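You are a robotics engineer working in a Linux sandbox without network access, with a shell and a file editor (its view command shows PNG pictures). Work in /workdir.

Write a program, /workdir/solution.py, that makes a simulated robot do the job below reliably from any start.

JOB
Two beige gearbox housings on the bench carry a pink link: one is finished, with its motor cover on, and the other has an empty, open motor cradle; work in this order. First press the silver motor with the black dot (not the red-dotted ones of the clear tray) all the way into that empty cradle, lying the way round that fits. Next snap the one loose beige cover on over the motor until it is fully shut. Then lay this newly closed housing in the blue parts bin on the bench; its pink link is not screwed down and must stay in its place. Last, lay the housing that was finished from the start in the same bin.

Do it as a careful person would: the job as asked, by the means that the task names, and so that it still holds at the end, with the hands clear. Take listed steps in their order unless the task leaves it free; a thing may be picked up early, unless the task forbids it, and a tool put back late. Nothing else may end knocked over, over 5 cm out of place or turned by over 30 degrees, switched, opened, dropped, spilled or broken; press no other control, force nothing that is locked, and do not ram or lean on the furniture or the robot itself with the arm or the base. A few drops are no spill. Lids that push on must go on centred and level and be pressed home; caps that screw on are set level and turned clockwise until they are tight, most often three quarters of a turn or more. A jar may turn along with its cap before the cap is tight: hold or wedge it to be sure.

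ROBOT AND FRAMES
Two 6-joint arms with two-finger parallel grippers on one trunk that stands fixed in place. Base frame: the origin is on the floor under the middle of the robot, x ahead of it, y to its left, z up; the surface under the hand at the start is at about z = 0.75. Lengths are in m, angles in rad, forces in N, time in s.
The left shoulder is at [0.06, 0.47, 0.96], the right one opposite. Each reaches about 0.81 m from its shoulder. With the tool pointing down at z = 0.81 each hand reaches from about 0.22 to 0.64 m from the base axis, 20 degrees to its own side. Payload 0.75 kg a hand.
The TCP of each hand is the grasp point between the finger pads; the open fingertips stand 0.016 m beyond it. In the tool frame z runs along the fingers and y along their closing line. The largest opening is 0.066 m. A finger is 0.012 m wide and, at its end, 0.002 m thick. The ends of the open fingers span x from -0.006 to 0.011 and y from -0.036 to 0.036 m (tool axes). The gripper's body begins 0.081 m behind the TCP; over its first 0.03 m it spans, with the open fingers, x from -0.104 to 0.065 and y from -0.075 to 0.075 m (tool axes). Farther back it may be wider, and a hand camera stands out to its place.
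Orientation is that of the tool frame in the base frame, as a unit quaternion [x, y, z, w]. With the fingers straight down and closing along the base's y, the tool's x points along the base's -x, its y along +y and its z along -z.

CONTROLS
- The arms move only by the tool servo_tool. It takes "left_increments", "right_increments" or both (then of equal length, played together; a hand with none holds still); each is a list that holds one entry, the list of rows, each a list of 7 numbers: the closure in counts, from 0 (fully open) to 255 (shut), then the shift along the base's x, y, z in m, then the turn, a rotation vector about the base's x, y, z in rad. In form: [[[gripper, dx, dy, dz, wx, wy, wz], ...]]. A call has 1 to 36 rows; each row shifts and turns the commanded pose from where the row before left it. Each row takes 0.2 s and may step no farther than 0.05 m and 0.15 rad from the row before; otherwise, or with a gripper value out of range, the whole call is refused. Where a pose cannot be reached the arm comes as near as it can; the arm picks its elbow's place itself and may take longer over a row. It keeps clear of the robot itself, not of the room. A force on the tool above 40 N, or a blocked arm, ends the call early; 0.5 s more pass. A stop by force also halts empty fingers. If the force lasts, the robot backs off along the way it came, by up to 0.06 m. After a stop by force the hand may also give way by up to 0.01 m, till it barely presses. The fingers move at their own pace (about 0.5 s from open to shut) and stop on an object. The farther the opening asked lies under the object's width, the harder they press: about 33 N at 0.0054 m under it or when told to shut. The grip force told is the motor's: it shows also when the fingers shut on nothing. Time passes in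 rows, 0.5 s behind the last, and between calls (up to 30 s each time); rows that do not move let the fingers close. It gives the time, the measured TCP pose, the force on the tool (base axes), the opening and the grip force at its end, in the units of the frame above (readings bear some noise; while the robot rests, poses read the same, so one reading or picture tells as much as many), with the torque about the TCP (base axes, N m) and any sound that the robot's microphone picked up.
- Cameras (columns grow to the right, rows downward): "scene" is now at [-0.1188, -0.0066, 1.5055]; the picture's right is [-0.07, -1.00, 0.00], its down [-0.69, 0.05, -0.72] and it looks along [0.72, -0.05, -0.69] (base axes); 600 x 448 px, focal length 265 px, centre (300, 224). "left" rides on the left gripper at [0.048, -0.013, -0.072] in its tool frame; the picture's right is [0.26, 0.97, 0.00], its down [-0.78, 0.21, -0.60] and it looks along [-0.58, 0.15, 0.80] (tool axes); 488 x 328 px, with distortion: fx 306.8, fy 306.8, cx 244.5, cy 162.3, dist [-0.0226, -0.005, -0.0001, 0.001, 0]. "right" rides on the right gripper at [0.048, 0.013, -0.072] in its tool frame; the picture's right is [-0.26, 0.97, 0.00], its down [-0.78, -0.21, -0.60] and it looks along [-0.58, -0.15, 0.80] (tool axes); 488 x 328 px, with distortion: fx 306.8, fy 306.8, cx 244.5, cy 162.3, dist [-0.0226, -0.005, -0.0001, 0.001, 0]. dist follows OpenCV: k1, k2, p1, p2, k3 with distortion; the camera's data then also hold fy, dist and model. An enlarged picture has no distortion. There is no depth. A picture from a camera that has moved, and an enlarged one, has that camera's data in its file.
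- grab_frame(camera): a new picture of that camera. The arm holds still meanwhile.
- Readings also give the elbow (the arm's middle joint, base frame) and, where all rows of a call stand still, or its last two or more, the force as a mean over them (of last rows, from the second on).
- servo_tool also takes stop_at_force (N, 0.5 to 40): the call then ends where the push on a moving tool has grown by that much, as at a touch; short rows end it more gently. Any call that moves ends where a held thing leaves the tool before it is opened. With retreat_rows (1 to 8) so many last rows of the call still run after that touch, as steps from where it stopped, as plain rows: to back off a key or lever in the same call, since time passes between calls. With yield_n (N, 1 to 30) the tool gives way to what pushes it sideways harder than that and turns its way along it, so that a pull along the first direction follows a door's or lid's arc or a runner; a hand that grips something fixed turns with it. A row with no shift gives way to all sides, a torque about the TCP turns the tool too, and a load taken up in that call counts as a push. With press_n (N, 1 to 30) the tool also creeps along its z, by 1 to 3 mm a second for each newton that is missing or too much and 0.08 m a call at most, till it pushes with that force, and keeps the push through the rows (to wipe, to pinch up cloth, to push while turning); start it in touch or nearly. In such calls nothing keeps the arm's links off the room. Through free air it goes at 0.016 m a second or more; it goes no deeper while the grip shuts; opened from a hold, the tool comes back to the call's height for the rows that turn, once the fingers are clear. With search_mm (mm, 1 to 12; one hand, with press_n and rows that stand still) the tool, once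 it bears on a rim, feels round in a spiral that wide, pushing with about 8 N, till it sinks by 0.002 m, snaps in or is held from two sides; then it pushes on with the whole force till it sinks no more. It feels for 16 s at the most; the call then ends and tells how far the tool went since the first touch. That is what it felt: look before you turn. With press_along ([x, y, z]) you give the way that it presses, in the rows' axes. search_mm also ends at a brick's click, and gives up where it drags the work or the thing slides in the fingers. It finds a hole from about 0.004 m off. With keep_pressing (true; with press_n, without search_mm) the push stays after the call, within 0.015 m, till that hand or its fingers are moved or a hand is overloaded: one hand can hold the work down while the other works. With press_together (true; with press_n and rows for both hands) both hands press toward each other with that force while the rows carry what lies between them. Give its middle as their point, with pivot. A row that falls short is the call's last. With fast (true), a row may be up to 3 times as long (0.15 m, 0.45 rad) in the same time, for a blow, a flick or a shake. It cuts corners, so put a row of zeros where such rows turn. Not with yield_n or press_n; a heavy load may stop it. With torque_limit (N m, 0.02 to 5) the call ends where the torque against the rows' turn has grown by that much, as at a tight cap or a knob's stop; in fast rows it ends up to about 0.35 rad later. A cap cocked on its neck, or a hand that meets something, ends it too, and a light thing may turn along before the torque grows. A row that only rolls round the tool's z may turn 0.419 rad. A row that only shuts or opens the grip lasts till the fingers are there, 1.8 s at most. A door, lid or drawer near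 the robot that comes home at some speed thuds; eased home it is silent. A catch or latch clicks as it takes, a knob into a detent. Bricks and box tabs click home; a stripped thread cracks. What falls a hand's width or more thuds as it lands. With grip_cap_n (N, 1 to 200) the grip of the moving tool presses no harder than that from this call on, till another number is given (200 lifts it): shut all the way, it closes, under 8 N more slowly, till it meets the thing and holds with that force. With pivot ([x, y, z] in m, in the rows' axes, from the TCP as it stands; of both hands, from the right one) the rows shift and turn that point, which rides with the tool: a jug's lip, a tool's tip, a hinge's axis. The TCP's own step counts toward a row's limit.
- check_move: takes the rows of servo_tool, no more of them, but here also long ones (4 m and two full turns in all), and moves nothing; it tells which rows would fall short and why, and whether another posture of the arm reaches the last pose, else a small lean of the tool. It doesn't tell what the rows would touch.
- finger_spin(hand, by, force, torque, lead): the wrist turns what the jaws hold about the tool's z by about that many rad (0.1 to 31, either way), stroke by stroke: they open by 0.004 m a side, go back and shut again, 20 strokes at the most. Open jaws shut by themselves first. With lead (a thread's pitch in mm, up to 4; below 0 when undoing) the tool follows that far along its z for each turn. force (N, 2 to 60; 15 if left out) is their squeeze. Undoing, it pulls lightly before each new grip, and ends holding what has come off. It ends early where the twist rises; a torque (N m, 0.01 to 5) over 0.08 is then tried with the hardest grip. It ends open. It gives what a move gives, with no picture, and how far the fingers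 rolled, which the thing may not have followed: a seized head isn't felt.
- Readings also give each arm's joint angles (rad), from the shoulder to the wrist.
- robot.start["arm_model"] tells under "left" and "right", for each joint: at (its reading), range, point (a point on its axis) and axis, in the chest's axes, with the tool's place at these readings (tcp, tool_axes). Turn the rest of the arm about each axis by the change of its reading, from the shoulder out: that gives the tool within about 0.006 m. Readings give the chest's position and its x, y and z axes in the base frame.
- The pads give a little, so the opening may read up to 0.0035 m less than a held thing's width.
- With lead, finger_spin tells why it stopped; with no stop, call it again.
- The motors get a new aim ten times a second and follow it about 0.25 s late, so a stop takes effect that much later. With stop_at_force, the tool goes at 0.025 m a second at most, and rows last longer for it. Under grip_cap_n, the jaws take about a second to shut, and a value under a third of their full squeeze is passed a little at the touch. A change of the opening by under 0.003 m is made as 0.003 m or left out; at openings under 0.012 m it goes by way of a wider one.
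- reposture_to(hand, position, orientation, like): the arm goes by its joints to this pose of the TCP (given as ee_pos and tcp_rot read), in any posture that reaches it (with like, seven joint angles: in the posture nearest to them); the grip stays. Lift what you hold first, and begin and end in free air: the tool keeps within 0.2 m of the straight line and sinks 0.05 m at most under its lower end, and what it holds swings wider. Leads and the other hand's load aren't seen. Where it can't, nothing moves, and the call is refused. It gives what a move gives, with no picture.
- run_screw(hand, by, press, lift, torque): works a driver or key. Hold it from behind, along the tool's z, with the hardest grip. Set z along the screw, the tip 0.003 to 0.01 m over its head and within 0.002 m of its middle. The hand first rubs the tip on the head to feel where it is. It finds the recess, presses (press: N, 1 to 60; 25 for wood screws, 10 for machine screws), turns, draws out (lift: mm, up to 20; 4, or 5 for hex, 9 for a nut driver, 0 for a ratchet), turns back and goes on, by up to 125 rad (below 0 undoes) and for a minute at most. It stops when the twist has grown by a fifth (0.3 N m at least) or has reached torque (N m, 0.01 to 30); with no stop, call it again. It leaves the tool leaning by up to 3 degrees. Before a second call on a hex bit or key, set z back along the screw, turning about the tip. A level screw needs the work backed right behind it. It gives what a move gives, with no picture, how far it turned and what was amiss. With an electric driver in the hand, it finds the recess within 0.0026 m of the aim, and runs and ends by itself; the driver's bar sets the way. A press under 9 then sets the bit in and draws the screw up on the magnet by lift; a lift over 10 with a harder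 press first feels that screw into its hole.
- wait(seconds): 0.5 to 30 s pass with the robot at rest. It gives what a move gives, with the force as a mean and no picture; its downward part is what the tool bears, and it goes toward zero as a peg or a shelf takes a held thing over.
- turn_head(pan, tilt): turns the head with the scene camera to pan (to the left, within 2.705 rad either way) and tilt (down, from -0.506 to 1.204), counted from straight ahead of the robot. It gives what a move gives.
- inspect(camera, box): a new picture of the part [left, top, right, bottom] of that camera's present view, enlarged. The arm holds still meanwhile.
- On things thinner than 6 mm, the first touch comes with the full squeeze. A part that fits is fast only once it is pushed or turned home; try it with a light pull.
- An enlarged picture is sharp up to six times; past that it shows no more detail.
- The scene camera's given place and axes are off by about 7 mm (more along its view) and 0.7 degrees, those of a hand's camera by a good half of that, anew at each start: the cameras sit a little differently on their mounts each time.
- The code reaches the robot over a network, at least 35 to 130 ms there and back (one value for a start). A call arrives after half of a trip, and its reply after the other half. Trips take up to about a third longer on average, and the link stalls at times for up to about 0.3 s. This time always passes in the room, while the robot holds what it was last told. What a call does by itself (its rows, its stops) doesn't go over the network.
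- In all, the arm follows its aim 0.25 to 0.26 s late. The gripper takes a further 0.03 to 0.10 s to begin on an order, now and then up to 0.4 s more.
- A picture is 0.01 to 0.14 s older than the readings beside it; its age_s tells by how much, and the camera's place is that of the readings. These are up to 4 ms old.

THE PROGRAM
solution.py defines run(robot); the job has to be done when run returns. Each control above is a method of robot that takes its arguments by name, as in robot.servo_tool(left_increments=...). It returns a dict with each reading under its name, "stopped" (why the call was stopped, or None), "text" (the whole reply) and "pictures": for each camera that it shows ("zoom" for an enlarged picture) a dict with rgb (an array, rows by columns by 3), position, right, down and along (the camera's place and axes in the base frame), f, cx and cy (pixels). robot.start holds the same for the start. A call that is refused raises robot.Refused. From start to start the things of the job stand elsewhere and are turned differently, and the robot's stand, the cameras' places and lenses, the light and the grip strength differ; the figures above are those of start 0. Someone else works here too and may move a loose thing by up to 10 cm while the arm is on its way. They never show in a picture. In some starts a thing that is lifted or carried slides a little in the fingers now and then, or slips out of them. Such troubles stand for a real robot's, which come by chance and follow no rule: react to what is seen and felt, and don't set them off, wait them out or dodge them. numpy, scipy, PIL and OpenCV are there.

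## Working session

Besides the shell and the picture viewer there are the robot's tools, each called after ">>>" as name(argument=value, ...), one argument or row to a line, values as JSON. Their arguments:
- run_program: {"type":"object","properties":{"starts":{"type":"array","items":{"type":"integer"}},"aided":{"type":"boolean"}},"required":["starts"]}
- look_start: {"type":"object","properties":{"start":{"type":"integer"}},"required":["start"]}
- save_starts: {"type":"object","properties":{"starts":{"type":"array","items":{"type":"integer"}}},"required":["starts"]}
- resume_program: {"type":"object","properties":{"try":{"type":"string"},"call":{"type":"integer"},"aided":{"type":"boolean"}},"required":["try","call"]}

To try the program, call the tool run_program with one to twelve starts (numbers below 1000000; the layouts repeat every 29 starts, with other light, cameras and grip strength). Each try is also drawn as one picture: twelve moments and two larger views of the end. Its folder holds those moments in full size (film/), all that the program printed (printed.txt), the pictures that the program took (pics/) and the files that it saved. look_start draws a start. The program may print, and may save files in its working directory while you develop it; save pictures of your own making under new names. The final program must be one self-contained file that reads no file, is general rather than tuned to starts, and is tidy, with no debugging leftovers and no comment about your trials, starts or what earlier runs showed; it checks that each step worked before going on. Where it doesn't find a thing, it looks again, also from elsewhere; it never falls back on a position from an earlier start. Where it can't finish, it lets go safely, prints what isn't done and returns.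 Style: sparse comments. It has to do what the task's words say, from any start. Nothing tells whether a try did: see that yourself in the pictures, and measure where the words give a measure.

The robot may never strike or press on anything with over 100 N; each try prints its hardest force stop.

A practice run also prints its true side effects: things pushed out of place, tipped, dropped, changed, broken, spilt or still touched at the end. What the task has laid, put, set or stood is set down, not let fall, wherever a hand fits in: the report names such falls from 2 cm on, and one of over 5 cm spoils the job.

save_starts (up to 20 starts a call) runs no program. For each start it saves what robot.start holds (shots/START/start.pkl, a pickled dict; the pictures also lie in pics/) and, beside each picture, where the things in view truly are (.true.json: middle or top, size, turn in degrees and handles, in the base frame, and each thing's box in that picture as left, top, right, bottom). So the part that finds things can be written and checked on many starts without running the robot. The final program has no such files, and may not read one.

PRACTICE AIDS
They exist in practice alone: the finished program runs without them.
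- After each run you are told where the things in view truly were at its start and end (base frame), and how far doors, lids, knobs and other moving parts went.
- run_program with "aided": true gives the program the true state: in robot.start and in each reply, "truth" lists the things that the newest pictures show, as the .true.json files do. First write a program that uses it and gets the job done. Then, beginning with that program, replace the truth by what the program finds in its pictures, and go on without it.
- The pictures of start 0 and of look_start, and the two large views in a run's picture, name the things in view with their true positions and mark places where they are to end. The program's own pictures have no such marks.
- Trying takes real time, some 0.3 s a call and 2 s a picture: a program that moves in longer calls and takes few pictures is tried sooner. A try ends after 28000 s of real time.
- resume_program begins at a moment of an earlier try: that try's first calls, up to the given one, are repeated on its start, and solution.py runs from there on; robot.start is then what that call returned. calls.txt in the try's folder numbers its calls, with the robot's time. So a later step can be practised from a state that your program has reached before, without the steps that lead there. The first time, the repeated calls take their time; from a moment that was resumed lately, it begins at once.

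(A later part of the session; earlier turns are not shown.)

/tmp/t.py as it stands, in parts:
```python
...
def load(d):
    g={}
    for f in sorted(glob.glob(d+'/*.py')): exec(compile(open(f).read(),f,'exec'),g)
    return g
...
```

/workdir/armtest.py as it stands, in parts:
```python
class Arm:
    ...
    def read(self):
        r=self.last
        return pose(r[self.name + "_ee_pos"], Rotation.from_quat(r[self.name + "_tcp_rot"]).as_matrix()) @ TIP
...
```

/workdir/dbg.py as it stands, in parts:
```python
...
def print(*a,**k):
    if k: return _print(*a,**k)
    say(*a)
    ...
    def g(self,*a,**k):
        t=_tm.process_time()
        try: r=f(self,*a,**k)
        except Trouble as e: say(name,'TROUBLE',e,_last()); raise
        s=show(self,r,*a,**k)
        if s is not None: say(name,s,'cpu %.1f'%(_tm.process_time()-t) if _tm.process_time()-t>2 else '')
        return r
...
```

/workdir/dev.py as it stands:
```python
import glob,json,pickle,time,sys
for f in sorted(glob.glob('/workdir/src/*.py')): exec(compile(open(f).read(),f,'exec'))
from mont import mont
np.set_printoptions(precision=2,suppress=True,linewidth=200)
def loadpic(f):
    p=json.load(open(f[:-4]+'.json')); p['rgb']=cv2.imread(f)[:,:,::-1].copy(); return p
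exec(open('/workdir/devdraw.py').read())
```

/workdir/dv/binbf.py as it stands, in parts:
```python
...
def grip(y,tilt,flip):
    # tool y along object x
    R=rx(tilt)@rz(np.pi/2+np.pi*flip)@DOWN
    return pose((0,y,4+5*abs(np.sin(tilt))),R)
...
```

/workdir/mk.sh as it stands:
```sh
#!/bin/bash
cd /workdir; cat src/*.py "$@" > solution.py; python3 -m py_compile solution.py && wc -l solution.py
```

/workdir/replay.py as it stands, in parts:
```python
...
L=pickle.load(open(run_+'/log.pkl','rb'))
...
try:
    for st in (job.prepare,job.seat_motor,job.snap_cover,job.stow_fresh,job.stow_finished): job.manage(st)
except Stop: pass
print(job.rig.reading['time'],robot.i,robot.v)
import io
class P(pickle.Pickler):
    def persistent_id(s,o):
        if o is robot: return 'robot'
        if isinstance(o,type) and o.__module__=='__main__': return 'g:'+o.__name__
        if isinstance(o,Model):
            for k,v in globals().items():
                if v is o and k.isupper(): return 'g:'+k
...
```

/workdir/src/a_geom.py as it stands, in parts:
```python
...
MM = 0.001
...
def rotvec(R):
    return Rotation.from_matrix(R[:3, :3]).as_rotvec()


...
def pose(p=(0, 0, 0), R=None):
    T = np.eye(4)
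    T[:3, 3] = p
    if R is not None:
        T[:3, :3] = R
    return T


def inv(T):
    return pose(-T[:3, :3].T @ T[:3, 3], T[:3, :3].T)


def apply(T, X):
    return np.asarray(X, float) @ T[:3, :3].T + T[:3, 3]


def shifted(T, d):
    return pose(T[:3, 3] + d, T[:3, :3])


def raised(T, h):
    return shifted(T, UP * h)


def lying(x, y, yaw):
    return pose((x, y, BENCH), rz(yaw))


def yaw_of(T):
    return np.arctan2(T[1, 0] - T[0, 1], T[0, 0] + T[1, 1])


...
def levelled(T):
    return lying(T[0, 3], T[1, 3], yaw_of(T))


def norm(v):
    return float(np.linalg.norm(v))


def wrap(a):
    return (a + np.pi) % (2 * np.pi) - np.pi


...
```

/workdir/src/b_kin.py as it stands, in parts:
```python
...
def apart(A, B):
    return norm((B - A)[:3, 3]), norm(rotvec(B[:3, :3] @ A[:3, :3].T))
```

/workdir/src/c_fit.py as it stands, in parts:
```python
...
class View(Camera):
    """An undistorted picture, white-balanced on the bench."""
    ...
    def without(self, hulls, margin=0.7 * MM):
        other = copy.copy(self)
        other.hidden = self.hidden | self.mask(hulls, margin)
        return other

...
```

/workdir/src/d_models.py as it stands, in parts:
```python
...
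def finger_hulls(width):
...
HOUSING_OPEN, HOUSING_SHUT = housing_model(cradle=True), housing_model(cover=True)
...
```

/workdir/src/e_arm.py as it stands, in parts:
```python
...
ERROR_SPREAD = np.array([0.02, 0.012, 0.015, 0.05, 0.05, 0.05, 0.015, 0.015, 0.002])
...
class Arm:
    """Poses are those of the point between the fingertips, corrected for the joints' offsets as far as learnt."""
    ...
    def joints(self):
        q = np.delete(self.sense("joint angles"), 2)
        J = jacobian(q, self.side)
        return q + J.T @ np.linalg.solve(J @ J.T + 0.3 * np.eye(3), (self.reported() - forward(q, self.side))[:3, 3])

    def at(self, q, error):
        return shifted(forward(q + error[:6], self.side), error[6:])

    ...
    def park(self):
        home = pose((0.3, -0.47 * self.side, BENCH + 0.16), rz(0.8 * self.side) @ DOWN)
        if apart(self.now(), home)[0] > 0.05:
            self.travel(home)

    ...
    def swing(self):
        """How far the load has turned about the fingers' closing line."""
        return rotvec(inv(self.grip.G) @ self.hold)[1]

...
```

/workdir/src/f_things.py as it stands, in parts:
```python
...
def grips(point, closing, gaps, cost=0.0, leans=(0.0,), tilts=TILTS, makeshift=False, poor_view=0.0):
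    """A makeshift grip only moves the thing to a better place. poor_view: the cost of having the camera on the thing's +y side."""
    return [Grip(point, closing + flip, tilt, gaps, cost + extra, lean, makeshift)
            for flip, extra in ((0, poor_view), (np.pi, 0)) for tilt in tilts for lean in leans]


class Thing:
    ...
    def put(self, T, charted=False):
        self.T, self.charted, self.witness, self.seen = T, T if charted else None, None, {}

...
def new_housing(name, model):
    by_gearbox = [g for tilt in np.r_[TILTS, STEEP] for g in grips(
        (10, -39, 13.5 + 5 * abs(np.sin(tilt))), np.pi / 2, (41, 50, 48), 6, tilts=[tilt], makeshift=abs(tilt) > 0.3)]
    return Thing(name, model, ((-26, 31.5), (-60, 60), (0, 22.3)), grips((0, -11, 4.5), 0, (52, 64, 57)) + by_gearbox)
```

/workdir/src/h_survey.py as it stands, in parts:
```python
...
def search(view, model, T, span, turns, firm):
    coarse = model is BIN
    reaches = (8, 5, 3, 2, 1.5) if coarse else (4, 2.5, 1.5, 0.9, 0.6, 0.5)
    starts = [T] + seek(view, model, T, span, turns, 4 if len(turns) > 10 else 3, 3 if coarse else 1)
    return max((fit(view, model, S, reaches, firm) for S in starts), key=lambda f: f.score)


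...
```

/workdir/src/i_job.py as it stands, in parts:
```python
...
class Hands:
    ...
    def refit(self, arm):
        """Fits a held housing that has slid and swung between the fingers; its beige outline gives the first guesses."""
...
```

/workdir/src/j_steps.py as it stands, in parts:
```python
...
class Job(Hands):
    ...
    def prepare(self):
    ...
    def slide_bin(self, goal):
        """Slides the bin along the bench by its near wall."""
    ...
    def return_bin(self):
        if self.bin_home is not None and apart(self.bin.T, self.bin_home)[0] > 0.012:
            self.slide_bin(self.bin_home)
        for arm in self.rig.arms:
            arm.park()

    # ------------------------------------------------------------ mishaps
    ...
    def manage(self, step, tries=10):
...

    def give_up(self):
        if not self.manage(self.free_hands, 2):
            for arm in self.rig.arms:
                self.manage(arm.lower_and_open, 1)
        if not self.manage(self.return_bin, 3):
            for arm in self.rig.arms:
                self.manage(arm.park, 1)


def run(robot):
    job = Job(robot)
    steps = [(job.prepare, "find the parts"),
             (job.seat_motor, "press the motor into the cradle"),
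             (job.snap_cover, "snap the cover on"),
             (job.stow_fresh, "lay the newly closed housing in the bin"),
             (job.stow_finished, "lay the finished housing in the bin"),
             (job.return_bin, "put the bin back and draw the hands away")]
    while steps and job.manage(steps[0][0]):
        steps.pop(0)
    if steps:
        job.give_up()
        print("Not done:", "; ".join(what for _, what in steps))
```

```bash
cd /workdir; awk '$1>255 && $1<358' runs/055_start895/log.txt | cut -c1-150 | grep -v "route\|detour"; python3 - <<'EOF'
s=open('/workdir/replay.py').read()
a=s.index("try:\n    for st in"); b=s.index("print(job.rig.reading['time']")
s=s[:a]+'''job.prepare()
exec(open('/workdir/state.py').read())
'''+s[b:]
open('/workdir/replay.py','w').write(s)
EOF
```

```text
 262.2 take blue bin width 0.0029 hold (-0.2 99.7 58.7 | -178.9 t6.9) 
 268.8 let_go 0.0239 z 809.5 
 270.7 sight right blue bin (502.5 -110.0 750.0 | 90.2 t0.0) v53 BIN 1.00/47 
 270.7 slide_bin (495.3 -111.3 750.0 | 90.0 t0.0) -> (502.5 -110.0 750.0 | 90.2 t0.0) 
 270.7 fetch_bin DONE cpu 2.1
 270.7 glance (506.0 -110.0 750.0 | 90.2 t0.8) v54 BIN 0.52/337 
 272.8 sight right blue bin (502.6 -110.6 750.0 | 90.2 t0.4) v55 BIN 1.00/80 
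 283.2 sight right housing  (306.6 -119.6 749.3 | 57.6 t0.4) v56 HOUSING_SHUT 0.94/371 
 284.8 sight right housing  (306.3 -119.7 749.9 | 57.6 t0.6) v57 HOUSING_SHUT 0.93/347 
 295.2 take housing  width 0.051 hold (0.5 -11.1 5.1 | 91.9 t7.0) 
 305.6 glance (506.3 -109.3 750.0 | 90.3 t0.9) v58 BIN 0.61/337 
 305.6 feel [-0.04 -0.2   0.45] [ 3.75 -0.58 -0.22] v59 HOUSING_SHUT 0.88/321 
 315.8 let_go 0.0569 z 761.1 
 318.1 lay right (467.4 -114.8 754.0 | -179.8 t0.0) 
 318.1 sight right housing  (469.0 -112.8 754.8 | -179.7 t0.4) v60 HOUSING_SHUT 0.97/328 
 318.1 stow_fresh DONE cpu 4.7
 318.1 fetch_bin DONE 
 318.1 glance (505.0 -108.1 750.0 | 90.5 t0.4) v61 BIN 0.72/337 
 330.6 sight right blue bin (504.0 -109.3 750.0 | 90.0 t0.0) v62 BIN 1.00/58 
 343.1 sight right finished (383.7 62.2 749.7 | -11.1 t0.6) v63 HOUSING_SHUT 0.98/251 
 357.2 sight right finished (384.4 62.0 749.9 | -11.1 t0.5) v64 HOUSING_SHUT 0.89/211 
```

```bash
cd /workdir; cat > state.py <<'EOF'
arm=[a for a in job.rig.arms if a.name=='right'][0]; k=job.rig.arms.index(arm)
c=L['calls'][183]; job.rig.reading=c[2]
for a,aim in zip(job.rig.arms,c[3]): a.aim=aim
here=L['views'][66]['T']@inv(arm.mount)
e0=arm.error.copy()
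arm.error=least_squares(lambda e:np.r_[(arm.at(arm.joints(),e)-here)[:3,3]*1e4,rotvec(inv(here)@arm.at(arm.joints(),e))*1e3,(e-e0)/ERROR_SPREAD],e0).x
job.bin_home=levelled(job.bin.T); job.bin.put(lying(0.504,-0.1093,np.radians(90)))
job.fresh.model=HOUSING_SHUT; job.fresh.put(raised(lying(0.469,-0.1128,np.radians(-179.7)),0.004)); job.fresh.witness=arm
job.bin.contents[job.fresh]=inv(job.bin.T)@job.fresh.T
job.finished.put(lying(0.3844,0.062,np.radians(-11.1))); job.loose=[job.bin,job.finished]
want=pose(np.array([-1,-11.5,4.6])*MM)
arm.grip=min(job.finished.grips[:18],key=lambda g:abs(wrap(yaw_of(g.G)-np.radians(-87.3)))*0+norm(rotvec(inv(job.finished.T@g.G)@arm.at(np.delete(L['calls'][181][2]['right_joint angles'],2),arm.error))))
arm.load,arm.closure,arm.hold=job.finished,255,shifted(arm.grip.G,(-0.001,-0.0005,0))
print(np.degrees(np.arcsin(arm.grip.G[2,0])),job.bin_home[:3,3],arm.error)
EOF
python3 replay.py runs/055_start895 373.5 && ./mk.sh dbg.py exp32.py; ls -la exp32.py
```

```text
14.0 [ 0.6  -0.11  0.75] [ 0.02 -0.    0.   -0.06 -0.02  0.1  -0.02  0.   -0.  ]
373.5 15 21
2077 solution.py
-rw-r--r-- 1 agent agent 389930 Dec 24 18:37 exp32.py
```

>>> resume_program(
  try="055_start895",
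  call=251,
)

```text
start 895: the program ran to its end; ended at 374 s after 0 calls; force stops 0; side effects: parts bin was pushed out of place; housing is still touched; picture: runs/057_start895/film.png
truly, at the start (base frame, m): black-dotted motor middle [0.456, -0.067, 0.757], turned -118.0 degrees; motor cradle of the housing with a loose link top [0.299, -0.116, 0.752], turned 58.0 degrees; housing with a loose link middle [0.337, -0.122, 0.761], turned 58.0 degrees; pin bin top [0.62, -0.11, 0.754], turned 90.0 degrees; closed motor housing middle [0.398, 0.065, 0.761], turned -11.0 degrees; crank link middle [0.331, -0.102, 0.767], turned 58.0 degrees; motor cover middle [0.403, 0.107, 0.767], turned -11.0 degrees; toy motor middle [0.39, 0.104, 0.759], turned -11.0 degrees; crank link middle [0.414, 0.079, 0.767], turned -11.0 degrees; motor cover middle [0.47, 0.0, 0.756], turned 90.0 degrees; pin bin middle [0.62, -0.11, 0.787], turned 90.0 degrees; reject dish middle [0.59, -0.265, 0.762], turned 90.0 degrees; bare housing middle [0.611, 0.146, 0.761], turned 81.0 degrees
truly, at the end (base frame, m): black-dotted motor middle [0.493, -0.147, 0.763], turned -180.0 degrees; motor cradle of the housing with a loose link top [0.493, -0.147, 0.756], turned -180.0 degrees; housing with a loose link middle [0.477, -0.111, 0.765], turned -180.0 degrees; pin bin top [0.514, -0.108, 0.754], turned 90.0 degrees; closed motor housing middle [0.555, -0.125, 0.818], turned -3.0 degrees; washer-head screw middle [0.559, -0.117, 0.804], turned -3.0 degrees; crank link middle [0.57, -0.116, 0.803], turned -2.0 degrees; toy motor middle [0.54, -0.118, 0.783], turned -3.0 degrees; motor cover middle [0.554, -0.11, 0.779], turned -3.0 degrees; pin bin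 middle [0.514, -0.108, 0.787], turned 90.0 degrees; motor cover middle [0.48, -0.152, 0.771], turned -179.0 degrees; crank link middle [0.463, -0.127, 0.771], turned -180.0 degrees; reject dish middle [0.59, -0.265, 0.762], turned 90.0 degrees; marker pen middle [0.66, -0.27, 0.759], turned 102.0 degrees; bare housing middle [0.611, 0.146, 0.761], turned 81.0 degrees; blister tray middle [0.839, -0.23, 0.771], turned 91.0 degrees
truly, parts that move: parts scale tare button slides from 0 (shut) to 2 (open) mm: -0 at the start, -0 to -0 on the way, -0 at the end
EXC ModuleNotFoundError: No module named 'dev'
```

```bash
cd /workdir; sed -i "s/o.__module__=='__main__'/o.__module__ in ('dev','__main__')/" replay.py; python3 replay.py runs/055_start895 373.5 && ./mk.sh dbg.py exp32.py; python3 - <<'EOF'
import re,base64,zlib,pickletools
s=open('/workdir/exp32.py').read(); b=zlib.decompress(base64.b64decode(eval(re.search(r'_S=(.*)',s)[1])))
print({a for o,a,p in pickletools.genops(b) if o.name=='GLOBAL'})
EOF
```

```text
14.0 [ 0.6  -0.11  0.75] [ 0.02 -0.    0.   -0.06 -0.02  0.1  -0.02  0.   -0.  ]
373.5 15 21
2077 solution.py
{'numpy dtype', 'numpy._core.multiarray _reconstruct', 'numpy ndarray', '_codecs encode', 'numpy._core.multiarray scalar'}
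```

>>> resume_program(
  try="055_start895",
  call=251,
)

```text
start 895: the program ran to its end; ended at 560 s after 107 calls; force stops 0; side effects: none; picture: runs/058_start895/film.png
truly, at the start (base frame, m): black-dotted motor middle [0.456, -0.067, 0.757], turned -118.0 degrees; motor cradle of the housing with a loose link top [0.299, -0.116, 0.752], turned 58.0 degrees; housing with a loose link middle [0.337, -0.122, 0.761], turned 58.0 degrees; pin bin top [0.62, -0.11, 0.754], turned 90.0 degrees; closed motor housing middle [0.398, 0.065, 0.761], turned -11.0 degrees; crank link middle [0.331, -0.102, 0.767], turned 58.0 degrees; motor cover middle [0.403, 0.107, 0.767], turned -11.0 degrees; toy motor middle [0.39, 0.104, 0.759], turned -11.0 degrees; crank link middle [0.414, 0.079, 0.767], turned -11.0 degrees; motor cover middle [0.47, 0.0, 0.756], turned 90.0 degrees; pin bin middle [0.62, -0.11, 0.787], turned 90.0 degrees; reject dish middle [0.59, -0.265, 0.762], turned 90.0 degrees; bare housing middle [0.611, 0.146, 0.761], turned 81.0 degrees
truly, at the end (base frame, m): black-dotted motor middle [0.588, -0.146, 0.763], turned 180.0 degrees; motor cradle of the housing with a loose link top [0.588, -0.146, 0.756], turned 180.0 degrees; housing with a loose link middle [0.573, -0.11, 0.765], turned 180.0 degrees; pin bin top [0.61, -0.108, 0.754], turned 90.0 degrees; closed motor housing middle [0.653, -0.107, 0.765], turned 0.0 degrees; bare housing middle [0.614, 0.465, 0.761], turned 87.0 degrees; bare housing middle [0.609, 0.397, 0.761], turned 94.0 degrees; parts scale middle [0.645, -0.47, 0.759], turned 90.0 degrees; reject dish middle [0.59, -0.265, 0.762], turned 90.0 degrees; screwdriver power supply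 middle [0.63, 0.69, 0.78], turned 90.0 degrees; steel pin middle [0.65, 0.305, 0.755], turned -100.0 degrees; marker pen middle [0.66, -0.27, 0.759], turned 102.0 degrees; motor cover middle [0.575, -0.152, 0.771], turned -180.0 degrees; screw tray middle [0.665, 0.275, 0.758], turned 93.0 degrees; rubber stamp middle [0.7, -0.62, 0.789], turned -180.0 degrees; crank link middle [0.559, -0.127, 0.771], turned -180.0 degrees
truly, parts that move: supply switch slides from 0 (shut) to 9 (open) mm: 9 at the start, 9 to 9 on the way, 9 at the end
```

```bash
cd /workdir; cut -c1-170 runs/058_start895/log.txt | grep -v "route\|detour\|identify" | head -24; cp -r src src_bak9
```

```text
 375.3 refit 1.35 (-0.9 -35.1 24.7 | -92.0 t88.8) v0 HOUSING_SHUT 0.43/79 cpu 7.4
 411.7 let_go 0.0638 z 771.2 
 413.8 roll_down DONE 
 421.0 recover DONE cpu 8.9
 427.2 sight right blue bin (506.0 -114.9 750.0 | 89.8 t1.6) v4 BIN 0.99/110 
 428.5 sight right blue bin (506.1 -112.1 750.0 | 90.1 t0.1) v5 BIN 0.88/60 
 441.7 take blue bin width 0.0027 hold (0.2 98.2 59.1 | 86.6 t0.1) 
 446.7 let_go 0.0237 z 809.5 
 448.5 sight right blue bin (410.8 -111.4 750.0 | 90.3 t0.0) v6 BIN 0.87/53 
 448.5 slide_bin (410.1 -111.4 750.0 | 90.3 t0.0) -> (410.8 -111.3 750.0 | 90.3 t0.0) 
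 448.5 fetch_bin DONE 
 448.5 glance (411.7 -106.9 750.0 | 91.0 t0.6) v7 BIN 0.61/337 
 458.2 sight right blue bin (409.9 -108.9 750.0 | 90.6 t0.2) v8 BIN 0.99/84 
 470.6 sight right finished (372.9 49.3 749.6 | -59.7 t0.4) v9 HOUSING_SHUT 0.90/429 
 472.4 sight right finished (373.4 49.7 749.8 | -59.7 t0.2) v10 HOUSING_SHUT 0.93/348 
 504.3 take finished width 0.051 hold (0.4 -10.4 3.3 | 90.9 t6.9) cpu 15.8
 509.7 glance (411.9 -106.9 750.0 | 90.9 t0.6) v11 BIN 0.70/337 
 509.7 feel [ 0.05 -0.05 -0.67] [-0.36  0.17  0.34] v12 HOUSING_SHUT 0.82/325 
 520.1 let_go 0.0569 z 758.5 
 522.3 lay right (448.0 -108.4 754.0 | 0.6 t0.0) 
 522.3 sight right finished (448.5 -109.2 754.6 | 0.9 t0.3) v13 HOUSING_SHUT 0.97/308 
 522.3 stow_finished DONE cpu 17.6
 529.7 sight right blue bin (408.3 -109.2 750.0 | 90.7 t0.0) v14 BIN 1.00/57 
 534.1 sight right blue bin (408.1 -109.1 750.0 | 90.8 t0.0) v15 BIN 1.00/50 
```

```bash
cd /workdir; python3 - <<'EOF'
p='src/j_steps.py'; s=open(p).read()
a=s.index("    def give_up(self):")
s=s[:a]+'''    def give_up(self):
        if not self.manage(self.free_hands, 2):
            for arm in self.rig.arms:
                self.manage(arm.lower_and_open, 1)


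def run(robot):
    job = Job(robot)
    steps = [(job.prepare, "find the parts"),
             (job.seat_motor, "press the motor into the cradle"),
             (job.snap_cover, "snap the cover on"),
             (job.stow_fresh, "lay the newly closed housing in the bin"),
             (job.stow_finished, "lay the finished housing in the bin")]
    undone = [what for _, what in itertools.dropwhile(lambda step: job.manage(step[0]), steps)]
    if undone:
        job.give_up()
    if not job.manage(job.return_bin):
        job.give_up()
        undone.append("put the bin back")
    for arm in job.rig.arms:
        if not job.manage(arm.park, 3):
            undone.append(f"draw the {arm.name} hand away")
    if undone:
        print("Not done:", "; ".join(undone))
'''
s=s.replace('''            self.slide_bin(self.bin_home)
        for arm in self.rig.arms:
            arm.park()
''','''            self.slide_bin(self.bin_home)
''')
open(p,'w').write(s)
EOF
cat > sw3.py <<'EOF'
from dev import *
import re
mR=np.array([[-0.25854580958097995, -0.7750791126640825, -0.5765469915453333, 0.05155767905130962], [0.9659893641202774, -0.2101103378730669, -0.15072555962865003, 0.012626392479166637], [-0.004314250180518724, -0.5959077235870701, 0.8030413265920104, -0.09052492905843312], [0.0, 0.0, 0.0, 1.0]])
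mL=np.diag([1,-1,1,1.])@mR@np.diag([-1,1,1,1.])
n=0
for run in sorted(glob.glob('runs/055_*')+glob.glob('runs/052_start[56]*')):
    L=pickle.load(open(run+'/log.pkl','rb')); k=0
    for l in open(run+'/log.txt'):
        m=re.search(r' feel \[.* v(\d+) (HOUSING_\w+) ([\d.]+)',l)
        if not m: continue
        r=L['views'][int(m[1])]; T=r['fits'][m[2]][0]; thing=new_housing('h',globals()[m[2]])
        mount,grip=min(itertools.product((mR,mL),thing.grips),key=lambda p:apart(T@p[1].G@p[0],r['T'])@np.array([1,0.05]))
        k+=1
        if k>1 and grip.width>0.045 and m[2]=='HOUSING_SHUT' and float(m[3])>0.75: continue
        here=r['T']@inv(mount)
        class A: pass
        arm=A(); arm.now=lambda:here; arm.load,arm.grip,arm.hold=thing,grip,grip.G
        arm.look=lambda:View(r,r['T'],r['white']).without([apply(here,X) for X in finger_hulls(grip.width-0.001)])
        Hands.refit(None,arm); S=here@inv(arm.hold)
        print(run[-8:],m[2],m[3],'w%.0f'%(grip.width*1e3),'swing %.2f'%Arm.swing(arm),'off %.1f mm %.1f deg'%(apart(S,T)[0]*1e3,np.degrees(apart(S,T)[1])),flush=True)
EOF
timeout 280 python3 sw3.py
```

```text
start523 HOUSING_SHUT 0.91 w52 swing -0.00 off 0.1 mm 0.1 deg
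start554 HOUSING_SHUT 0.90 w52 swing -0.00 off 0.1 mm 0.1 deg
start585 HOUSING_SHUT 0.88 w52 swing 0.01 off 0.0 mm 0.1 deg
start616 HOUSING_OPEN 0.83 w52 swing -0.07 off 0.3 mm 0.1 deg
start647 HOUSING_SHUT 0.81 w52 swing -0.00 off 0.0 mm 0.1 deg
start678 HOUSING_SHUT 0.86 w52 swing -0.00 off 0.0 mm 0.1 deg
start709 HOUSING_OPEN 0.81 w52 swing -0.00 off 0.0 mm 0.1 deg
start771 HOUSING_SHUT 0.88 w52 swing -0.01 off 0.0 mm 0.1 deg
start802 HOUSING_SHUT 0.83 w52 swing 0.01 off 0.3 mm 0.3 deg
start833 HOUSING_SHUT 0.87 w52 swing -0.01 off 0.1 mm 0.1 deg
start833 HOUSING_SHUT 0.74 w52 swing -0.01 off 0.1 mm 0.6 deg
start864 HOUSING_OPEN 0.83 w52 swing 0.00 off 0.0 mm 0.1 deg
start864 HOUSING_SHUT 0.84 w41 swing -0.00 off 0.0 mm 0.1 deg
start895 HOUSING_SHUT 0.88 w52 swing -0.07 off 0.1 mm 0.1 deg
```

```bash
cd /workdir; head -3 src/a_geom.py; ./mk.sh; python3 - <<'EOF'
import ast,re,collections
s=open('/workdir/solution.py').read(); t=ast.parse(s)
names=collections.Counter(re.findall(r'\w+',s))
defs=set()
for n in ast.walk(t):
    if isinstance(n,(ast.FunctionDef,ast.ClassDef)): defs.add(n.name)
    elif isinstance(n,ast.Name) and isinstance(n.ctx,ast.Store): defs.add(n.id)
    elif isinstance(n,ast.Attribute) and isinstance(n.ctx,ast.Store): defs.add(n.attr)
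print([d for d in defs if names[d]<2])
print(max(map(len,s.split('\n'))), [l for l in s.split('\n') if re.search(r'\bopen\(|print\(|pickle|truth',l)])
print([l.strip() for l in s.split('\n') if '#' in l])
EOF
sed -n 1,30p solution.py; sed -n 95,165p solution.py; tail -75 solution.py
```

```text
import contextlib
import copy
import functools
1989 solution.py
[]
139 ['                print(trouble)', '        print("Not done:", "; ".join(undone))']
['# ---------------------------------------------------------------- poses', '# ---------------------------------------------------------------- arm kinematics, for the point between the fingertips', '# ---------------------------------------------------------------- fitting edge models to pictures', '# ---------------------------------------------------------------- the parts, in mm, z = 0 where they stand', '# ---------------------------------------------------------------- arms', '# ---------------------------------------------------------------- things, and the ways to hold them', '# ---------------------------------------------------------------- choosing arm, grip and way', '# ---------------------------------------------------------------- finding things on the bench', 'BEIGE_LEVELS = (0.24, 0.14, 0.07)  # glare bleaches beige almost to white', '# ---------------------------------------------------------------- handling', '# ---------------------------------------------------------------- the job', '# ------------------------------------------------------------ motor and cover', '# ------------------------------------------------------------ the bin', '# ------------------------------------------------------------ mishaps']
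import contextlib
import copy
import functools
import itertools

import cv2
import numpy as np
from scipy.optimize import least_squares
from scipy.spatial.transform import Rotation

MM = 0.001
BENCH = 0.75
UP = np.array([0.0, 0.0, 1.0])


class Trouble(Exception):
    pass


class Lost(Trouble):
    """A thing is not seen from any of the outlooks."""


class Strain(Trouble):
    """With the elbow nearly stretched, the joints' friction alone can read as a level force that stops the arm."""


# ---------------------------------------------------------------- poses

def rot(v):


def wrap(a):
    return (a + np.pi) % (2 * np.pi) - np.pi


def frame(x, y, z):
    u, _, v = np.linalg.svd(np.column_stack([x, y, z]))
    return u @ v


def box_corners(x, y, z):
    return np.array(list(itertools.product(x, y, z)), float) * MM


# ---------------------------------------------------------------- arm kinematics, for the point between the fingertips

SIDE = {"right": 1, "left": -1}
TIP = pose((2.5 * MM, 0, 16 * MM))
UPPER_ARM, FOREARM, WRIST, ELBOW_BEND = 0.30594, 0.3, 0.2, 0.1974
LOWEST = np.array([-3.05, -1.81, 0.035, -3.05, -1.83, -3.05])
HIGHEST = np.array([3.05, 1.2217, 3.1, 3.05, 2.199, 3.05])
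DOWN = np.diag([-1.0, 1.0, -1.0])


def shoulder(side):
    return np.array([0.06, -0.47 * side, 0.96])


def forward(q, side):
    a, b = q[1] + ELBOW_BEND, q[1] + q[2]
    swing = rz(side * q[0])
    wrist = shoulder(side) + swing @ [UPPER_ARM * np.sin(a) + FOREARM * np.sin(b), 0,
                                      UPPER_ARM * np.cos(a) + FOREARM * np.cos(b)]
    R = swing @ ry(b) @ rz(side * q[3]) @ ry(q[4]) @ rz(side * q[5])
    return pose(wrist + WRIST * R[:, 2], R) @ TIP


def inverse(T, side):
    """Joint angles for a pose; the arm is stretched towards one that is too far."""
    R = T[:3, :3]
    d = T[:3, 3] - R @ (TIP[:3, 3] + UP * WRIST) - shoulder(side)
    swing = np.arctan2(d[1], d[0])
    bend = np.arccos(np.clip((d @ d - UPPER_ARM ** 2 - FOREARM ** 2) / (2 * UPPER_ARM * FOREARM), -1, 1))
    a = np.arctan2(np.hypot(d[0], d[1]), d[2]) - np.arctan2(FOREARM * np.sin(bend), UPPER_ARM + FOREARM * np.cos(bend))
    M = (rz(swing) @ ry(a + bend)).T @ R
    return np.array([side * swing, a - ELBOW_BEND, bend + ELBOW_BEND, side * np.arctan2(M[1, 2], M[0, 2]),
                     np.arccos(np.clip(M[2, 2], -1, 1)), side * np.arctan2(M[2, 1], -M[2, 0])])


def jacobian(q, side):
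    T = forward(q, side)
    return np.column_stack([forward(q + d, side)[:3, 3] - T[:3, 3] for d in np.eye(6) * 1e-5]) / 1e-5


def leeway(q):
    """How far, in rad, a posture stays from the joints' limits and from a stretched elbow or wrist."""
    return min((q - LOWEST).min(), (HIGHEST - q).min(), q[2] - ELBOW_BEND - 0.32, q[4] - 0.25)


def blend(A, B, t):
    return pose(A[:3, 3] + t * (B - A)[:3, 3], rot(t * rotvec(B[:3, :3] @ A[:3, :3].T)) @ A[:3, :3])


def apart(A, B):
    return norm((B - A)[:3, 3]), norm(rotvec(B[:3, :3] @ A[:3, :3].T))


# ---------------------------------------------------------------- fitting edge models to pictures

YELLOW, BRIGHT, ORANGE, CONTRAST, BLUE = range(5)
            if thing and (arm, arm.grip) not in thing.spurned:
                thing.spurned.append((arm, arm.grip))
            if thing and thing is not self.bin and arm.sense("width") > 0.6 * arm.grip.width:
                if isinstance(thing, Part) and apart(arm.now(), self.fresh.T @ thing.seat)[0] < 0.018 and not self.draw_out(arm):
                    self.leave(arm)
                    continue
                arm.move(raised(arm.now(), 0.015), pace=0.008, free=False)
                if thing in (self.fresh, self.finished):
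                    self.refit(arm)
                    if abs(arm.swing()) > 0.45:
                        self.bin_home = levelled(self.bin.T) if self.bin_home is None else self.bin_home
                        self.roll_down(arm)
                        continue
                self.set_down(arm)
            elif arm.closure == 255:
                if thing:
                    thing.put(levelled(arm.now() @ inv(arm.hold)))
                arm.let_go(arm.grip.release)

    def recover(self):
        """Empties the hands and finds the things again. What is not on the bench is looked for where it was going."""
        self.keep_free = []
        self.free_hands()
        for housing in [housing for housing in self.bin.contents if housing.witness is None]:
            del self.bin.contents[housing]
            self.loose.append(housing)
        missing = self.scout.survey(self.loose)
        for thing in [thing for thing in self.loose if thing is not self.bin and thing.T is not None]:
            if isinstance(thing, Part):
                if thing in missing and self.fresh.T is not None:
                    self.loose.remove(thing)
            elif self.bin.T is not None and self.bin.covers(thing.T):
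                self.loose.remove(thing)
                self.bin.contents[thing] = inv(self.bin.T) @ raised(levelled(thing.T), BIN_FLOOR * MM)
                thing.witness = None

    def manage(self, step, tries=10):
        searches = 0
        for attempt in range(tries):
            try:
                if attempt:
                    self.recover()
                step()
                return True
            except Trouble as trouble:
                print(trouble)
                searches += isinstance(trouble, Lost)
                if searches > 2:
                    break
        return False

    def give_up(self):
        if not self.manage(self.free_hands, 2):
            for arm in self.rig.arms:
                self.manage(arm.lower_and_open, 1)


def run(robot):
    job = Job(robot)
    steps = [(job.prepare, "find the parts"),
             (job.seat_motor, "press the motor into the cradle"),
             (job.snap_cover, "snap the cover on"),
             (job.stow_fresh, "lay the newly closed housing in the bin"),
             (job.stow_finished, "lay the finished housing in the bin")]
    undone = [what for _, what in itertools.dropwhile(lambda step: job.manage(step[0]), steps)]
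    if undone:
        job.give_up()
    if not job.manage(job.return_bin):
        job.give_up()
        undone.append("put the bin back")
    for arm in job.rig.arms:
        if not job.manage(arm.park, 3):
            undone.append(f"draw the {arm.name} hand away")
    if undone:
        print("Not done:", "; ".join(undone))
```

```bash
cd /workdir; python3 - <<'EOF'
import pickle,glob
for f in sorted(glob.glob('runs/05[1-5]_*/log.pkl')):
    C=pickle.load(open(f,'rb'))['calls']
    for i,(c,k,r,a) in enumerate(C):
        if r['stopped'] and 'left the tool' in r['stopped']:
            n='right' if 'right_increments' in k else 'left'
            print(f[5:17],[(C[j][0][:5],C[j][2]['time'],C[j][2][n+'_width']) for j in range(i-1,min(i+3,len(C)))])
EOF
```

```text
051_start176 [('servo', 445.7, 0.051), ('servo', 448.2, 0.0162), ('repos', 449.0, 0.0), ('servo', 450.2, 0.0568)]
052_start523 [('servo', 282.6, 0.0508), ('servo', 284.1, 0.0), ('repos', 284.9, 0.0), ('servo', 286.3, 0.0568)]
052_start554 [('servo', 434.1, 0.0509), ('servo', 436.4, 0.0), ('repos', 437.2, 0.0), ('servo', 438.5, 0.0564)]
052_start554 [('servo', 476.5, 0.0509), ('servo', 478.7, 0.0), ('repos', 479.4, 0.0), ('servo', 480.6, 0.0569)]
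052_start678 [('servo', 261.4, 0.0512), ('servo', 263.2, 0.0236), ('repos', 264.0, 0.0), ('servo', 265.4, 0.0588)]
052_start678 [('servo', 448.6, 0.051), ('servo', 451.0, 0.0018), ('repos', 451.8, 0.0), ('servo', 453.2, 0.0572)]
052_start709 [('servo', 385.1, 0.0483), ('servo', 387.2, 0.0), ('repos', 387.9, 0.0), ('servo', 389.3, 0.0566)]
054_start709 [('servo', 395.0, 0.0477), ('servo', 397.2, 0.0), ('repos', 398.0, 0.0)]
055_start833 [('servo', 565.2, 0.051), ('servo', 567.5, 0.0), ('repos', 568.3, 0.0), ('servo', 570.7, 0.0567)]
```

```bash
cd /workdir; sed -i '1i """Presses the motor into the open housing, snaps its cover on and lays both housings in the blue bin."""' src/a_geom.py; ./mk.sh; head -4 solution.py; rm -rf src_bak9; cp -r src src_bak9; cp solution.py final9.py
```

```text
1990 solution.py
"""Presses the motor into the open housing, snaps its cover on and lays both housings in the blue bin."""
import contextlib
import copy
import functools
```

>>> run_program(
  starts=[926,957,988,2005,2036,2067],
)

```text
start 926: the program ran to its end; ended at 446 s after 283 calls; force stops 0; side effects: none; picture: runs/059_start926/film.png
truly, at the start (base frame, m): black-dotted motor middle [0.367, -0.021, 0.757], turned -44.0 degrees; motor cradle of the housing with a loose link top [0.412, -0.203, 0.752], turned -140.0 degrees; housing with a loose link middle [0.377, -0.185, 0.761], turned -140.0 degrees; pin bin top [0.563, 0.077, 0.754], turned -91.0 degrees; closed motor housing middle [0.4, 0.32, 0.761], turned 95.0 degrees; crank link middle [0.377, -0.207, 0.767], turned -140.0 degrees; motor cover middle [0.359, 0.314, 0.767], turned 95.0 degrees; washer-head screw middle [0.384, 0.323, 0.766], turned 95.0 degrees; toy motor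 middle [0.365, 0.302, 0.759], turned 95.0 degrees; motor cover middle [0.42, 0.15, 0.756], turned 90.0 degrees; crank link middle [0.382, 0.333, 0.767], turned 95.0 degrees; reject dish middle [0.54, -0.115, 0.762], turned 90.0 degrees; bare housing middle [0.561, 0.296, 0.761], turned 81.0 degrees; marker pen middle [0.61, -0.12, 0.759], turned 102.0 degrees; pin bin middle [0.563, 0.077, 0.787], turned -91.0 degrees; parts scale middle [0.595, -0.32, 0.759], turned 90.0 degrees
truly, at the end (base frame, m): motor cradle of the housing with a loose link top [0.54, 0.038, 0.756], turned 179.0 degrees; housing with a loose link middle [0.525, 0.074, 0.765], turned 179.0 degrees; pin bin top [0.562, 0.076, 0.754], turned -91.0 degrees; closed motor housing middle [0.596, 0.08, 0.765], turned 179.0 degrees; bare housing middle [0.559, 0.547, 0.761], turned 94.0 degrees; bare housing middle [0.564, 0.615, 0.761], turned 87.0 degrees; ink pad middle [0.575, -0.575, 0.758], turned 90.0 degrees; screw tray middle [0.615, 0.425, 0.758], turned 93.0 degrees; bare housing middle [0.561, 0.296, 0.761], turned 81.0 degrees; parts scale middle [0.595, -0.32, 0.759], turned 90.0 degrees; rubber stamp middle [0.65, -0.47, 0.789], turned -180.0 degrees
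truly, parts that move: parts scale tare button slides from 0 (shut) to 2 (open) mm: -0 at the start, -0 to -0 on the way, -0 at the end

start 957: the program ran to its end; ended at 560 s after 384 calls; force stops 0; side effects: none; picture: runs/059_start957/film.png
truly, at the start (base frame, m): black-dotted motor middle [0.434, -0.024, 0.757], turned -151.0 degrees; motor cradle of the housing with a loose link top [0.306, -0.168, 0.752], turned 120.0 degrees; housing with a loose link middle [0.33, -0.137, 0.761], turned 120.0 degrees; pin bin top [0.619, 0.084, 0.754], turned -8.0 degrees; closed motor housing middle [0.34, 0.121, 0.761], turned 122.0 degrees; washer-head screw middle [0.325, 0.115, 0.766], turned 122.0 degrees; crank link middle [0.319, 0.124, 0.767], turned 122.0 degrees; motor cover middle [0.306, 0.096, 0.767], turned 122.0 degrees; toy motor middle [0.318, 0.088, 0.759], turned 122.0 degrees; motor cover middle [0.47, 0.1, 0.756], turned 90.0 degrees; reject dish middle [0.59, -0.165, 0.762], turned 90.0 degrees; marker pen middle [0.66, -0.17, 0.759], turned 102.0 degrees; pin bin middle [0.619, 0.084, 0.787], turned -8.0 degrees; bare housing middle [0.611, 0.246, 0.761], turned 81.0 degrees; parts scale middle [0.645, -0.37, 0.759], turned 90.0 degrees
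truly, at the end (base frame, m): black-dotted motor middle [0.647, 0.056, 0.763], turned -99.0 degrees; motor cradle of the housing with a loose link top [0.647, 0.056, 0.756], turned -99.0 degrees; housing with a loose link middle [0.609, 0.046, 0.765], turned -99.0 degrees; pin bin top [0.618, 0.082, 0.754], turned -9.0 degrees; closed motor housing middle [0.625, 0.116, 0.765], turned -99.0 degrees; bare housing middle [0.609, 0.498, 0.761], turned 94.0 degrees; bare housing middle [0.614, 0.565, 0.761], turned 87.0 degrees; parts scale middle [0.645, -0.37, 0.759], turned 90.0 degrees; ink pad middle [0.625, -0.625, 0.758], turned 90.0 degrees; screw tray middle [0.665, 0.375, 0.758], turned 93.0 degrees; bare housing middle [0.611, 0.246, 0.761], turned 81.0 degrees; rubber stamp middle [0.7, -0.52, 0.789], turned -180.0 degrees
the motor is not where it was

start 988: the program ran to its end; ended at 479 s after 309 calls; force stops 0; side effects: none; picture: runs/059_start988/film.png
truly, at the start (base frame, m): black-dotted motor middle [0.374, 0.051, 0.757], turned -110.0 degrees; motor cradle of the housing with a loose link top [0.269, -0.161, 0.752], turned 163.0 degrees; housing with a loose link middle [0.264, -0.122, 0.761], turned 163.0 degrees; pin bin top [0.57, 0.089, 0.754], turned -87.0 degrees; closed motor housing middle [0.258, 0.227, 0.761], turned -110.0 degrees; motor cover middle [0.298, 0.216, 0.767], turned -110.0 degrees; motor cover middle [0.42, 0.15, 0.756], turned 90.0 degrees; bare housing middle [0.561, 0.296, 0.761], turned 81.0 degrees; pin bin middle [0.57, 0.089, 0.787], turned -87.0 degrees; reject dish middle [0.54, -0.115, 0.762], turned 90.0 degrees; screw tray middle [0.615, 0.425, 0.758], turned 93.0 degrees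; marker pen middle [0.61, -0.12, 0.759], turned 102.0 degrees; bare housing middle [0.559, 0.548, 0.761], turned 94.0 degrees; parts scale middle [0.595, -0.32, 0.759], turned 90.0 degrees
truly, at the end (base frame, m): motor cradle of the housing with a loose link top [0.549, 0.05, 0.756], turned -178.0 degrees; housing with a loose link middle [0.532, 0.085, 0.765], turned -178.0 degrees; pin bin top [0.57, 0.091, 0.754], turned -88.0 degrees; closed motor housing middle [0.602, 0.095, 0.765], turned -178.0 degrees; bare housing middle [0.559, 0.548, 0.761], turned 94.0 degrees; bare housing middle [0.561, 0.296, 0.761], turned 81.0 degrees; ink pad middle [0.575, -0.575, 0.758], turned 90.0 degrees; bare housing middle [0.564, 0.615, 0.761], turned 87.0 degrees; screw tray middle [0.615, 0.425, 0.758], turned 93.0 degrees; parts scale middle [0.595, -0.32, 0.759], turned 90.0 degrees; rubber stamp middle [0.65, -0.47, 0.789], turned -180.0 degrees
truly, parts that move: parts scale tare button slides from 0 (shut) to 2 (open) mm: -0 at the start, -0 to -0 on the way, -0 at the end

start 2005: the program ran to its end; ended at 547 s after 323 calls; force stops 0; side effects: none; picture: runs/059_start2005/film.png
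truly, at the start (base frame, m): black-dotted motor middle [0.357, 0.087, 0.757], turned 142.0 degrees; motor cradle of the housing with a loose link top [0.336, -0.123, 0.752], turned 116.0 degrees; housing with a loose link middle [0.362, -0.093, 0.761], turned 116.0 degrees; pin bin top [0.575, 0.035, 0.754], turned 11.0 degrees; closed motor housing middle [0.391, 0.292, 0.761], turned 76.0 degrees; crank link middle [0.341, -0.088, 0.767], turned 116.0 degrees; motor cover middle [0.42, 0.1, 0.756], turned 90.0 degrees; reject dish middle [0.54, -0.165, 0.762], turned 90.0 degrees; motor cover middle [0.35, 0.299, 0.767], turned 76.0 degrees; pin bin middle [0.575, 0.035, 0.787], turned 11.0 degrees; toy motor middle [0.352, 0.285, 0.759], turned 76.0 degrees; crank link middle [0.378, 0.309, 0.767], turned 76.0 degrees; marker pen middle [0.61, -0.17, 0.759], turned 102.0 degrees; bare housing middle [0.561, 0.246, 0.761], turned 81.0 degrees
truly, at the end (base frame, m): black-dotted motor middle [0.61, 0.023, 0.763], turned -78.0 degrees; motor cradle of the housing with a loose link top [0.61, 0.023, 0.756], turned -79.0 degrees; housing with a loose link middle [0.578, 0.001, 0.765], turned -79.0 degrees; pin bin top [0.574, 0.038, 0.754], turned 11.0 degrees; closed motor housing middle [0.562, 0.073, 0.765], turned 101.0 degrees; bare housing middle [0.559, 0.498, 0.761], turned 94.0 degrees; bare housing middle [0.564, 0.565, 0.761], turned 87.0 degrees; parts scale middle [0.595, -0.37, 0.759], turned 90.0 degrees; screw tray middle [0.615, 0.375, 0.758], turned 93.0 degrees; ink pad middle [0.575, -0.625, 0.758], turned 90.0 degrees; rubber stamp middle [0.65, -0.52, 0.789], turned -180.0 degrees; bare housing middle [0.561, 0.246, 0.761], turned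 81.0 degrees; reject dish middle [0.54, -0.165, 0.762], turned 90.0 degrees; parts scale tare button middle [0.681, -0.315, 0.769], slid to -0.0 (shut 0.0, open 0.002); screwdriver power supply middle [0.58, 0.79, 0.78], turned 90.0 degrees
truly, parts that move: parts scale tare button slides from 0 (shut) to 2 (open) mm: -0 at the start, -0 to -0 on the way, -0 at the end
the motor sits too deep in the fingers

start 2036: the program ran to its end; ended at 422 s after 268 calls; force stops 0; side effects: none; picture: runs/059_start2036/film.png
truly, at the start (base frame, m): black-dotted motor middle [0.231, -0.066, 0.757], turned -134.0 degrees; motor cradle of the housing with a loose link top [0.279, -0.215, 0.752], turned -19.0 degrees; housing with a loose link middle [0.282, -0.254, 0.761], turned -19.0 degrees; pin bin top [0.542, 0.018, 0.754], turned 178.0 degrees; closed motor housing middle [0.342, 0.238, 0.761], turned 96.0 degrees; motor cover middle [0.301, 0.231, 0.767], turned 96.0 degrees; motor cover middle [0.37, 0.05, 0.756], turned 90.0 degrees; bare housing middle [0.511, 0.196, 0.761], turned 81.0 degrees; pin bin middle [0.542, 0.018, 0.787], turned 178.0 degrees; washer-head screw middle [0.551, 0.312, 0.756], turned -102.0 degrees; screw tray middle [0.565, 0.325, 0.758], turned 93.0 degrees; steel pin middle [0.59, 0.345, 0.755], turned 100.0 degrees; reject dish middle [0.49, -0.215, 0.762], turned 90.0 degrees; bare housing middle [0.509, 0.448, 0.761], turned 94.0 degrees; marker pen middle [0.56, -0.22, 0.759], turned 102.0 degrees; bare housing middle [0.514, 0.515, 0.761], turned 87.0 degrees
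truly, at the end (base frame, m): motor cradle of the housing with a loose link top [0.572, -0.007, 0.756], turned -93.0 degrees; housing with a loose link middle [0.536, -0.02, 0.765], turned -93.0 degrees; pin bin top [0.54, 0.017, 0.754], turned 178.0 degrees; closed motor housing middle [0.538, 0.056, 0.765], turned 88.0 degrees; bare housing middle [0.509, 0.448, 0.761], turned 94.0 degrees; bare housing middle [0.514, 0.515, 0.761], turned 87.0 degrees; parts scale middle [0.545, -0.42, 0.759], turned 90.0 degrees; washer-head screw middle [0.551, 0.312, 0.756], turned -102.0 degrees; screw tray middle [0.565, 0.325, 0.758], turned 93.0 degrees; washer-head screw middle [0.532, 0.27, 0.756], turned -8.0 degrees; rubber stamp middle [0.6, -0.57, 0.789], turned -180.0 degrees; washer-head screw middle [0.557, 0.294, 0.756], turned -118.0 degrees; steel pin middle [0.59, 0.345, 0.755], turned 100.0 degrees; ink pad middle [0.526, -0.675, 0.758], turned 90.0 degrees; reject dish middle [0.49, -0.215, 0.762], turned 90.0 degrees; washer-head screw middle [0.562, 0.273, 0.756], turned -152.0 degrees
truly, parts that move: parts scale tare button slides from 0 (shut) to 2 (open) mm: -0 at the start, -0 to -0 on the way, -0 at the end
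the right arm stopped: stopped in row 4 (right hand): the held thing left the tool; the commanded pose is now the measured one

start 2067: the program ran to its end; ended at 457 s after 300 calls; force stops 0; side effects: none; picture: runs/059_start2067/film.png
truly, at the start (base frame, m): black-dotted motor middle [0.29, -0.114, 0.757], turned 8.0 degrees; motor cradle of the housing with a loose link top [0.31, -0.258, 0.752], turned 130.0 degrees; housing with a loose link middle [0.328, -0.223, 0.761], turned 130.0 degrees; pin bin top [0.57, -0.06, 0.754], turned 90.0 degrees; closed motor housing middle [0.283, 0.198, 0.761], turned -27.0 degrees; motor cover middle [0.42, 0.05, 0.756], turned 90.0 degrees; crank link middle [0.302, 0.206, 0.767], turned -27.0 degrees; motor cover middle [0.299, 0.236, 0.767], turned -27.0 degrees; toy motor middle [0.285, 0.237, 0.759], turned -27.0 degrees; reject dish middle [0.54, -0.215, 0.762], turned 90.0 degrees; parts scale middle [0.595, -0.42, 0.759], turned 90.0 degrees; marker pen middle [0.61, -0.22, 0.759], turned 102.0 degrees; bare housing middle [0.561, 0.196, 0.761], turned 81.0 degrees; parts scale tare button middle [0.681, -0.365, 0.769], slid to -0.0 (shut 0.0, open 0.002); pin bin middle [0.57, -0.06, 0.787], turned 90.0 degrees; toy motor middle [0.727, -0.244, 0.772], turned 91.0 degrees
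truly, at the end (base frame, m): black-dotted motor middle [0.55, -0.098, 0.763], turned 179.0 degrees; motor cradle of the housing with a loose link top [0.55, -0.098, 0.756], turned 179.0 degrees; housing with a loose link middle [0.535, -0.062, 0.765], turned 179.0 degrees; pin bin top [0.571, -0.059, 0.754], turned 90.0 degrees; closed motor housing middle [0.612, -0.058, 0.765], turned -1.0 degrees; bare housing middle [0.559, 0.447, 0.761], turned 94.0 degrees; bare housing middle [0.564, 0.515, 0.761], turned 87.0 degrees; parts scale middle [0.595, -0.42, 0.759], turned 90.0 degrees; screw tray middle [0.615, 0.325, 0.758], turned 93.0 degrees; reject dish middle [0.54, -0.215, 0.762], turned 90.0 degrees; rubber stamp middle [0.65, -0.57, 0.789], turned -180.0 degrees; ink pad middle [0.575, -0.675, 0.758], turned 90.0 degrees; screwdriver power supply middle [0.58, 0.74, 0.78], turned 90.0 degrees; bare housing middle [0.561, 0.196, 0.761], turned 81.0 degrees; marker pen middle [0.61, -0.22, 0.759], turned 102.0 degrees
truly, parts that move: parts scale tare button slides from 0 (shut) to 2 (open) mm: -0 at the start, -0 to -0 on the way, -0 at the end
```

```bash
cd /workdir; cat fin.py; python3 fin.py 926 957 988 2005 2036 2067; tail -n 5 runs/059_*/printed.txt
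```

```text
# montage of the hand-camera close-ups taken after each housing is laid in the bin
import sys,glob,json,cv2,numpy as np,re
ims=[]
for s in sys.argv[1:]:
    run=sorted(glob.glob('/workdir/runs/*_start'+s))[-1]
    print('==',s,open(run+'/printed.txt').read().replace('; the commanded pose is now the measured one',''))
    P=sorted(glob.glob(run+'/pics/*_zoom.png'),key=lambda p:int(re.findall(r'(\d+)_zoom',p)[0]))
    rec=[]
    for p in P:
        j=json.load(open(p[:-4]+'.json')); im=cv2.imread(p)
        if j['position'][2]>1.2: continue
        h=cv2.cvtColor(im,cv2.COLOR_BGR2HSV)
        blue=((h[...,0]>100)&(h[...,0]<130)&(h[...,1]>120)).mean()
        beige=((h[...,0]>8)&(h[...,0]<28)&(h[...,1]>60)&(h[...,2]>70)).mean()
        if blue>0.2 and beige>0.04: rec.append((p,im,beige))
    if not rec: continue
    pick=[rec[0],rec[len(rec)//3],rec[-2],rec[-1]] if len(rec)>3 else rec+rec[-1:]*(4-len(rec))
    for p,im,_ in pick:
        im=cv2.resize(im,(340,228)); cv2.putText(im,'%s %s'%(s,p.split('/')[-1][:3]),(4,18),0,0.6,(0,255,255),2); ims.append(im)
rows=[np.hstack(ims[i:i+4]) for i in range(0,len(ims),4)]
cv2.imwrite('/workdir/v/a.png',np.vstack(rows))
== 926 
== 957 the motor is not where it was

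== 988 
== 2005 the motor sits too deep in the fingers

== 2036 the right arm stopped: stopped in row 4 (right hand): the held thing left the tool

== 2067 
==> runs/059_start2005/printed.txt <==
the motor sits too deep in the fingers

==> runs/059_start2036/printed.txt <==
the right arm stopped: stopped in row 4 (right hand): the held thing left the tool; the commanded pose is now the measured one

==> runs/059_start2067/printed.txt <==

==> runs/059_start926/printed.txt <==

==> runs/059_start957/printed.txt <==
the motor is not where it was

==> runs/059_start988/printed.txt <==
```

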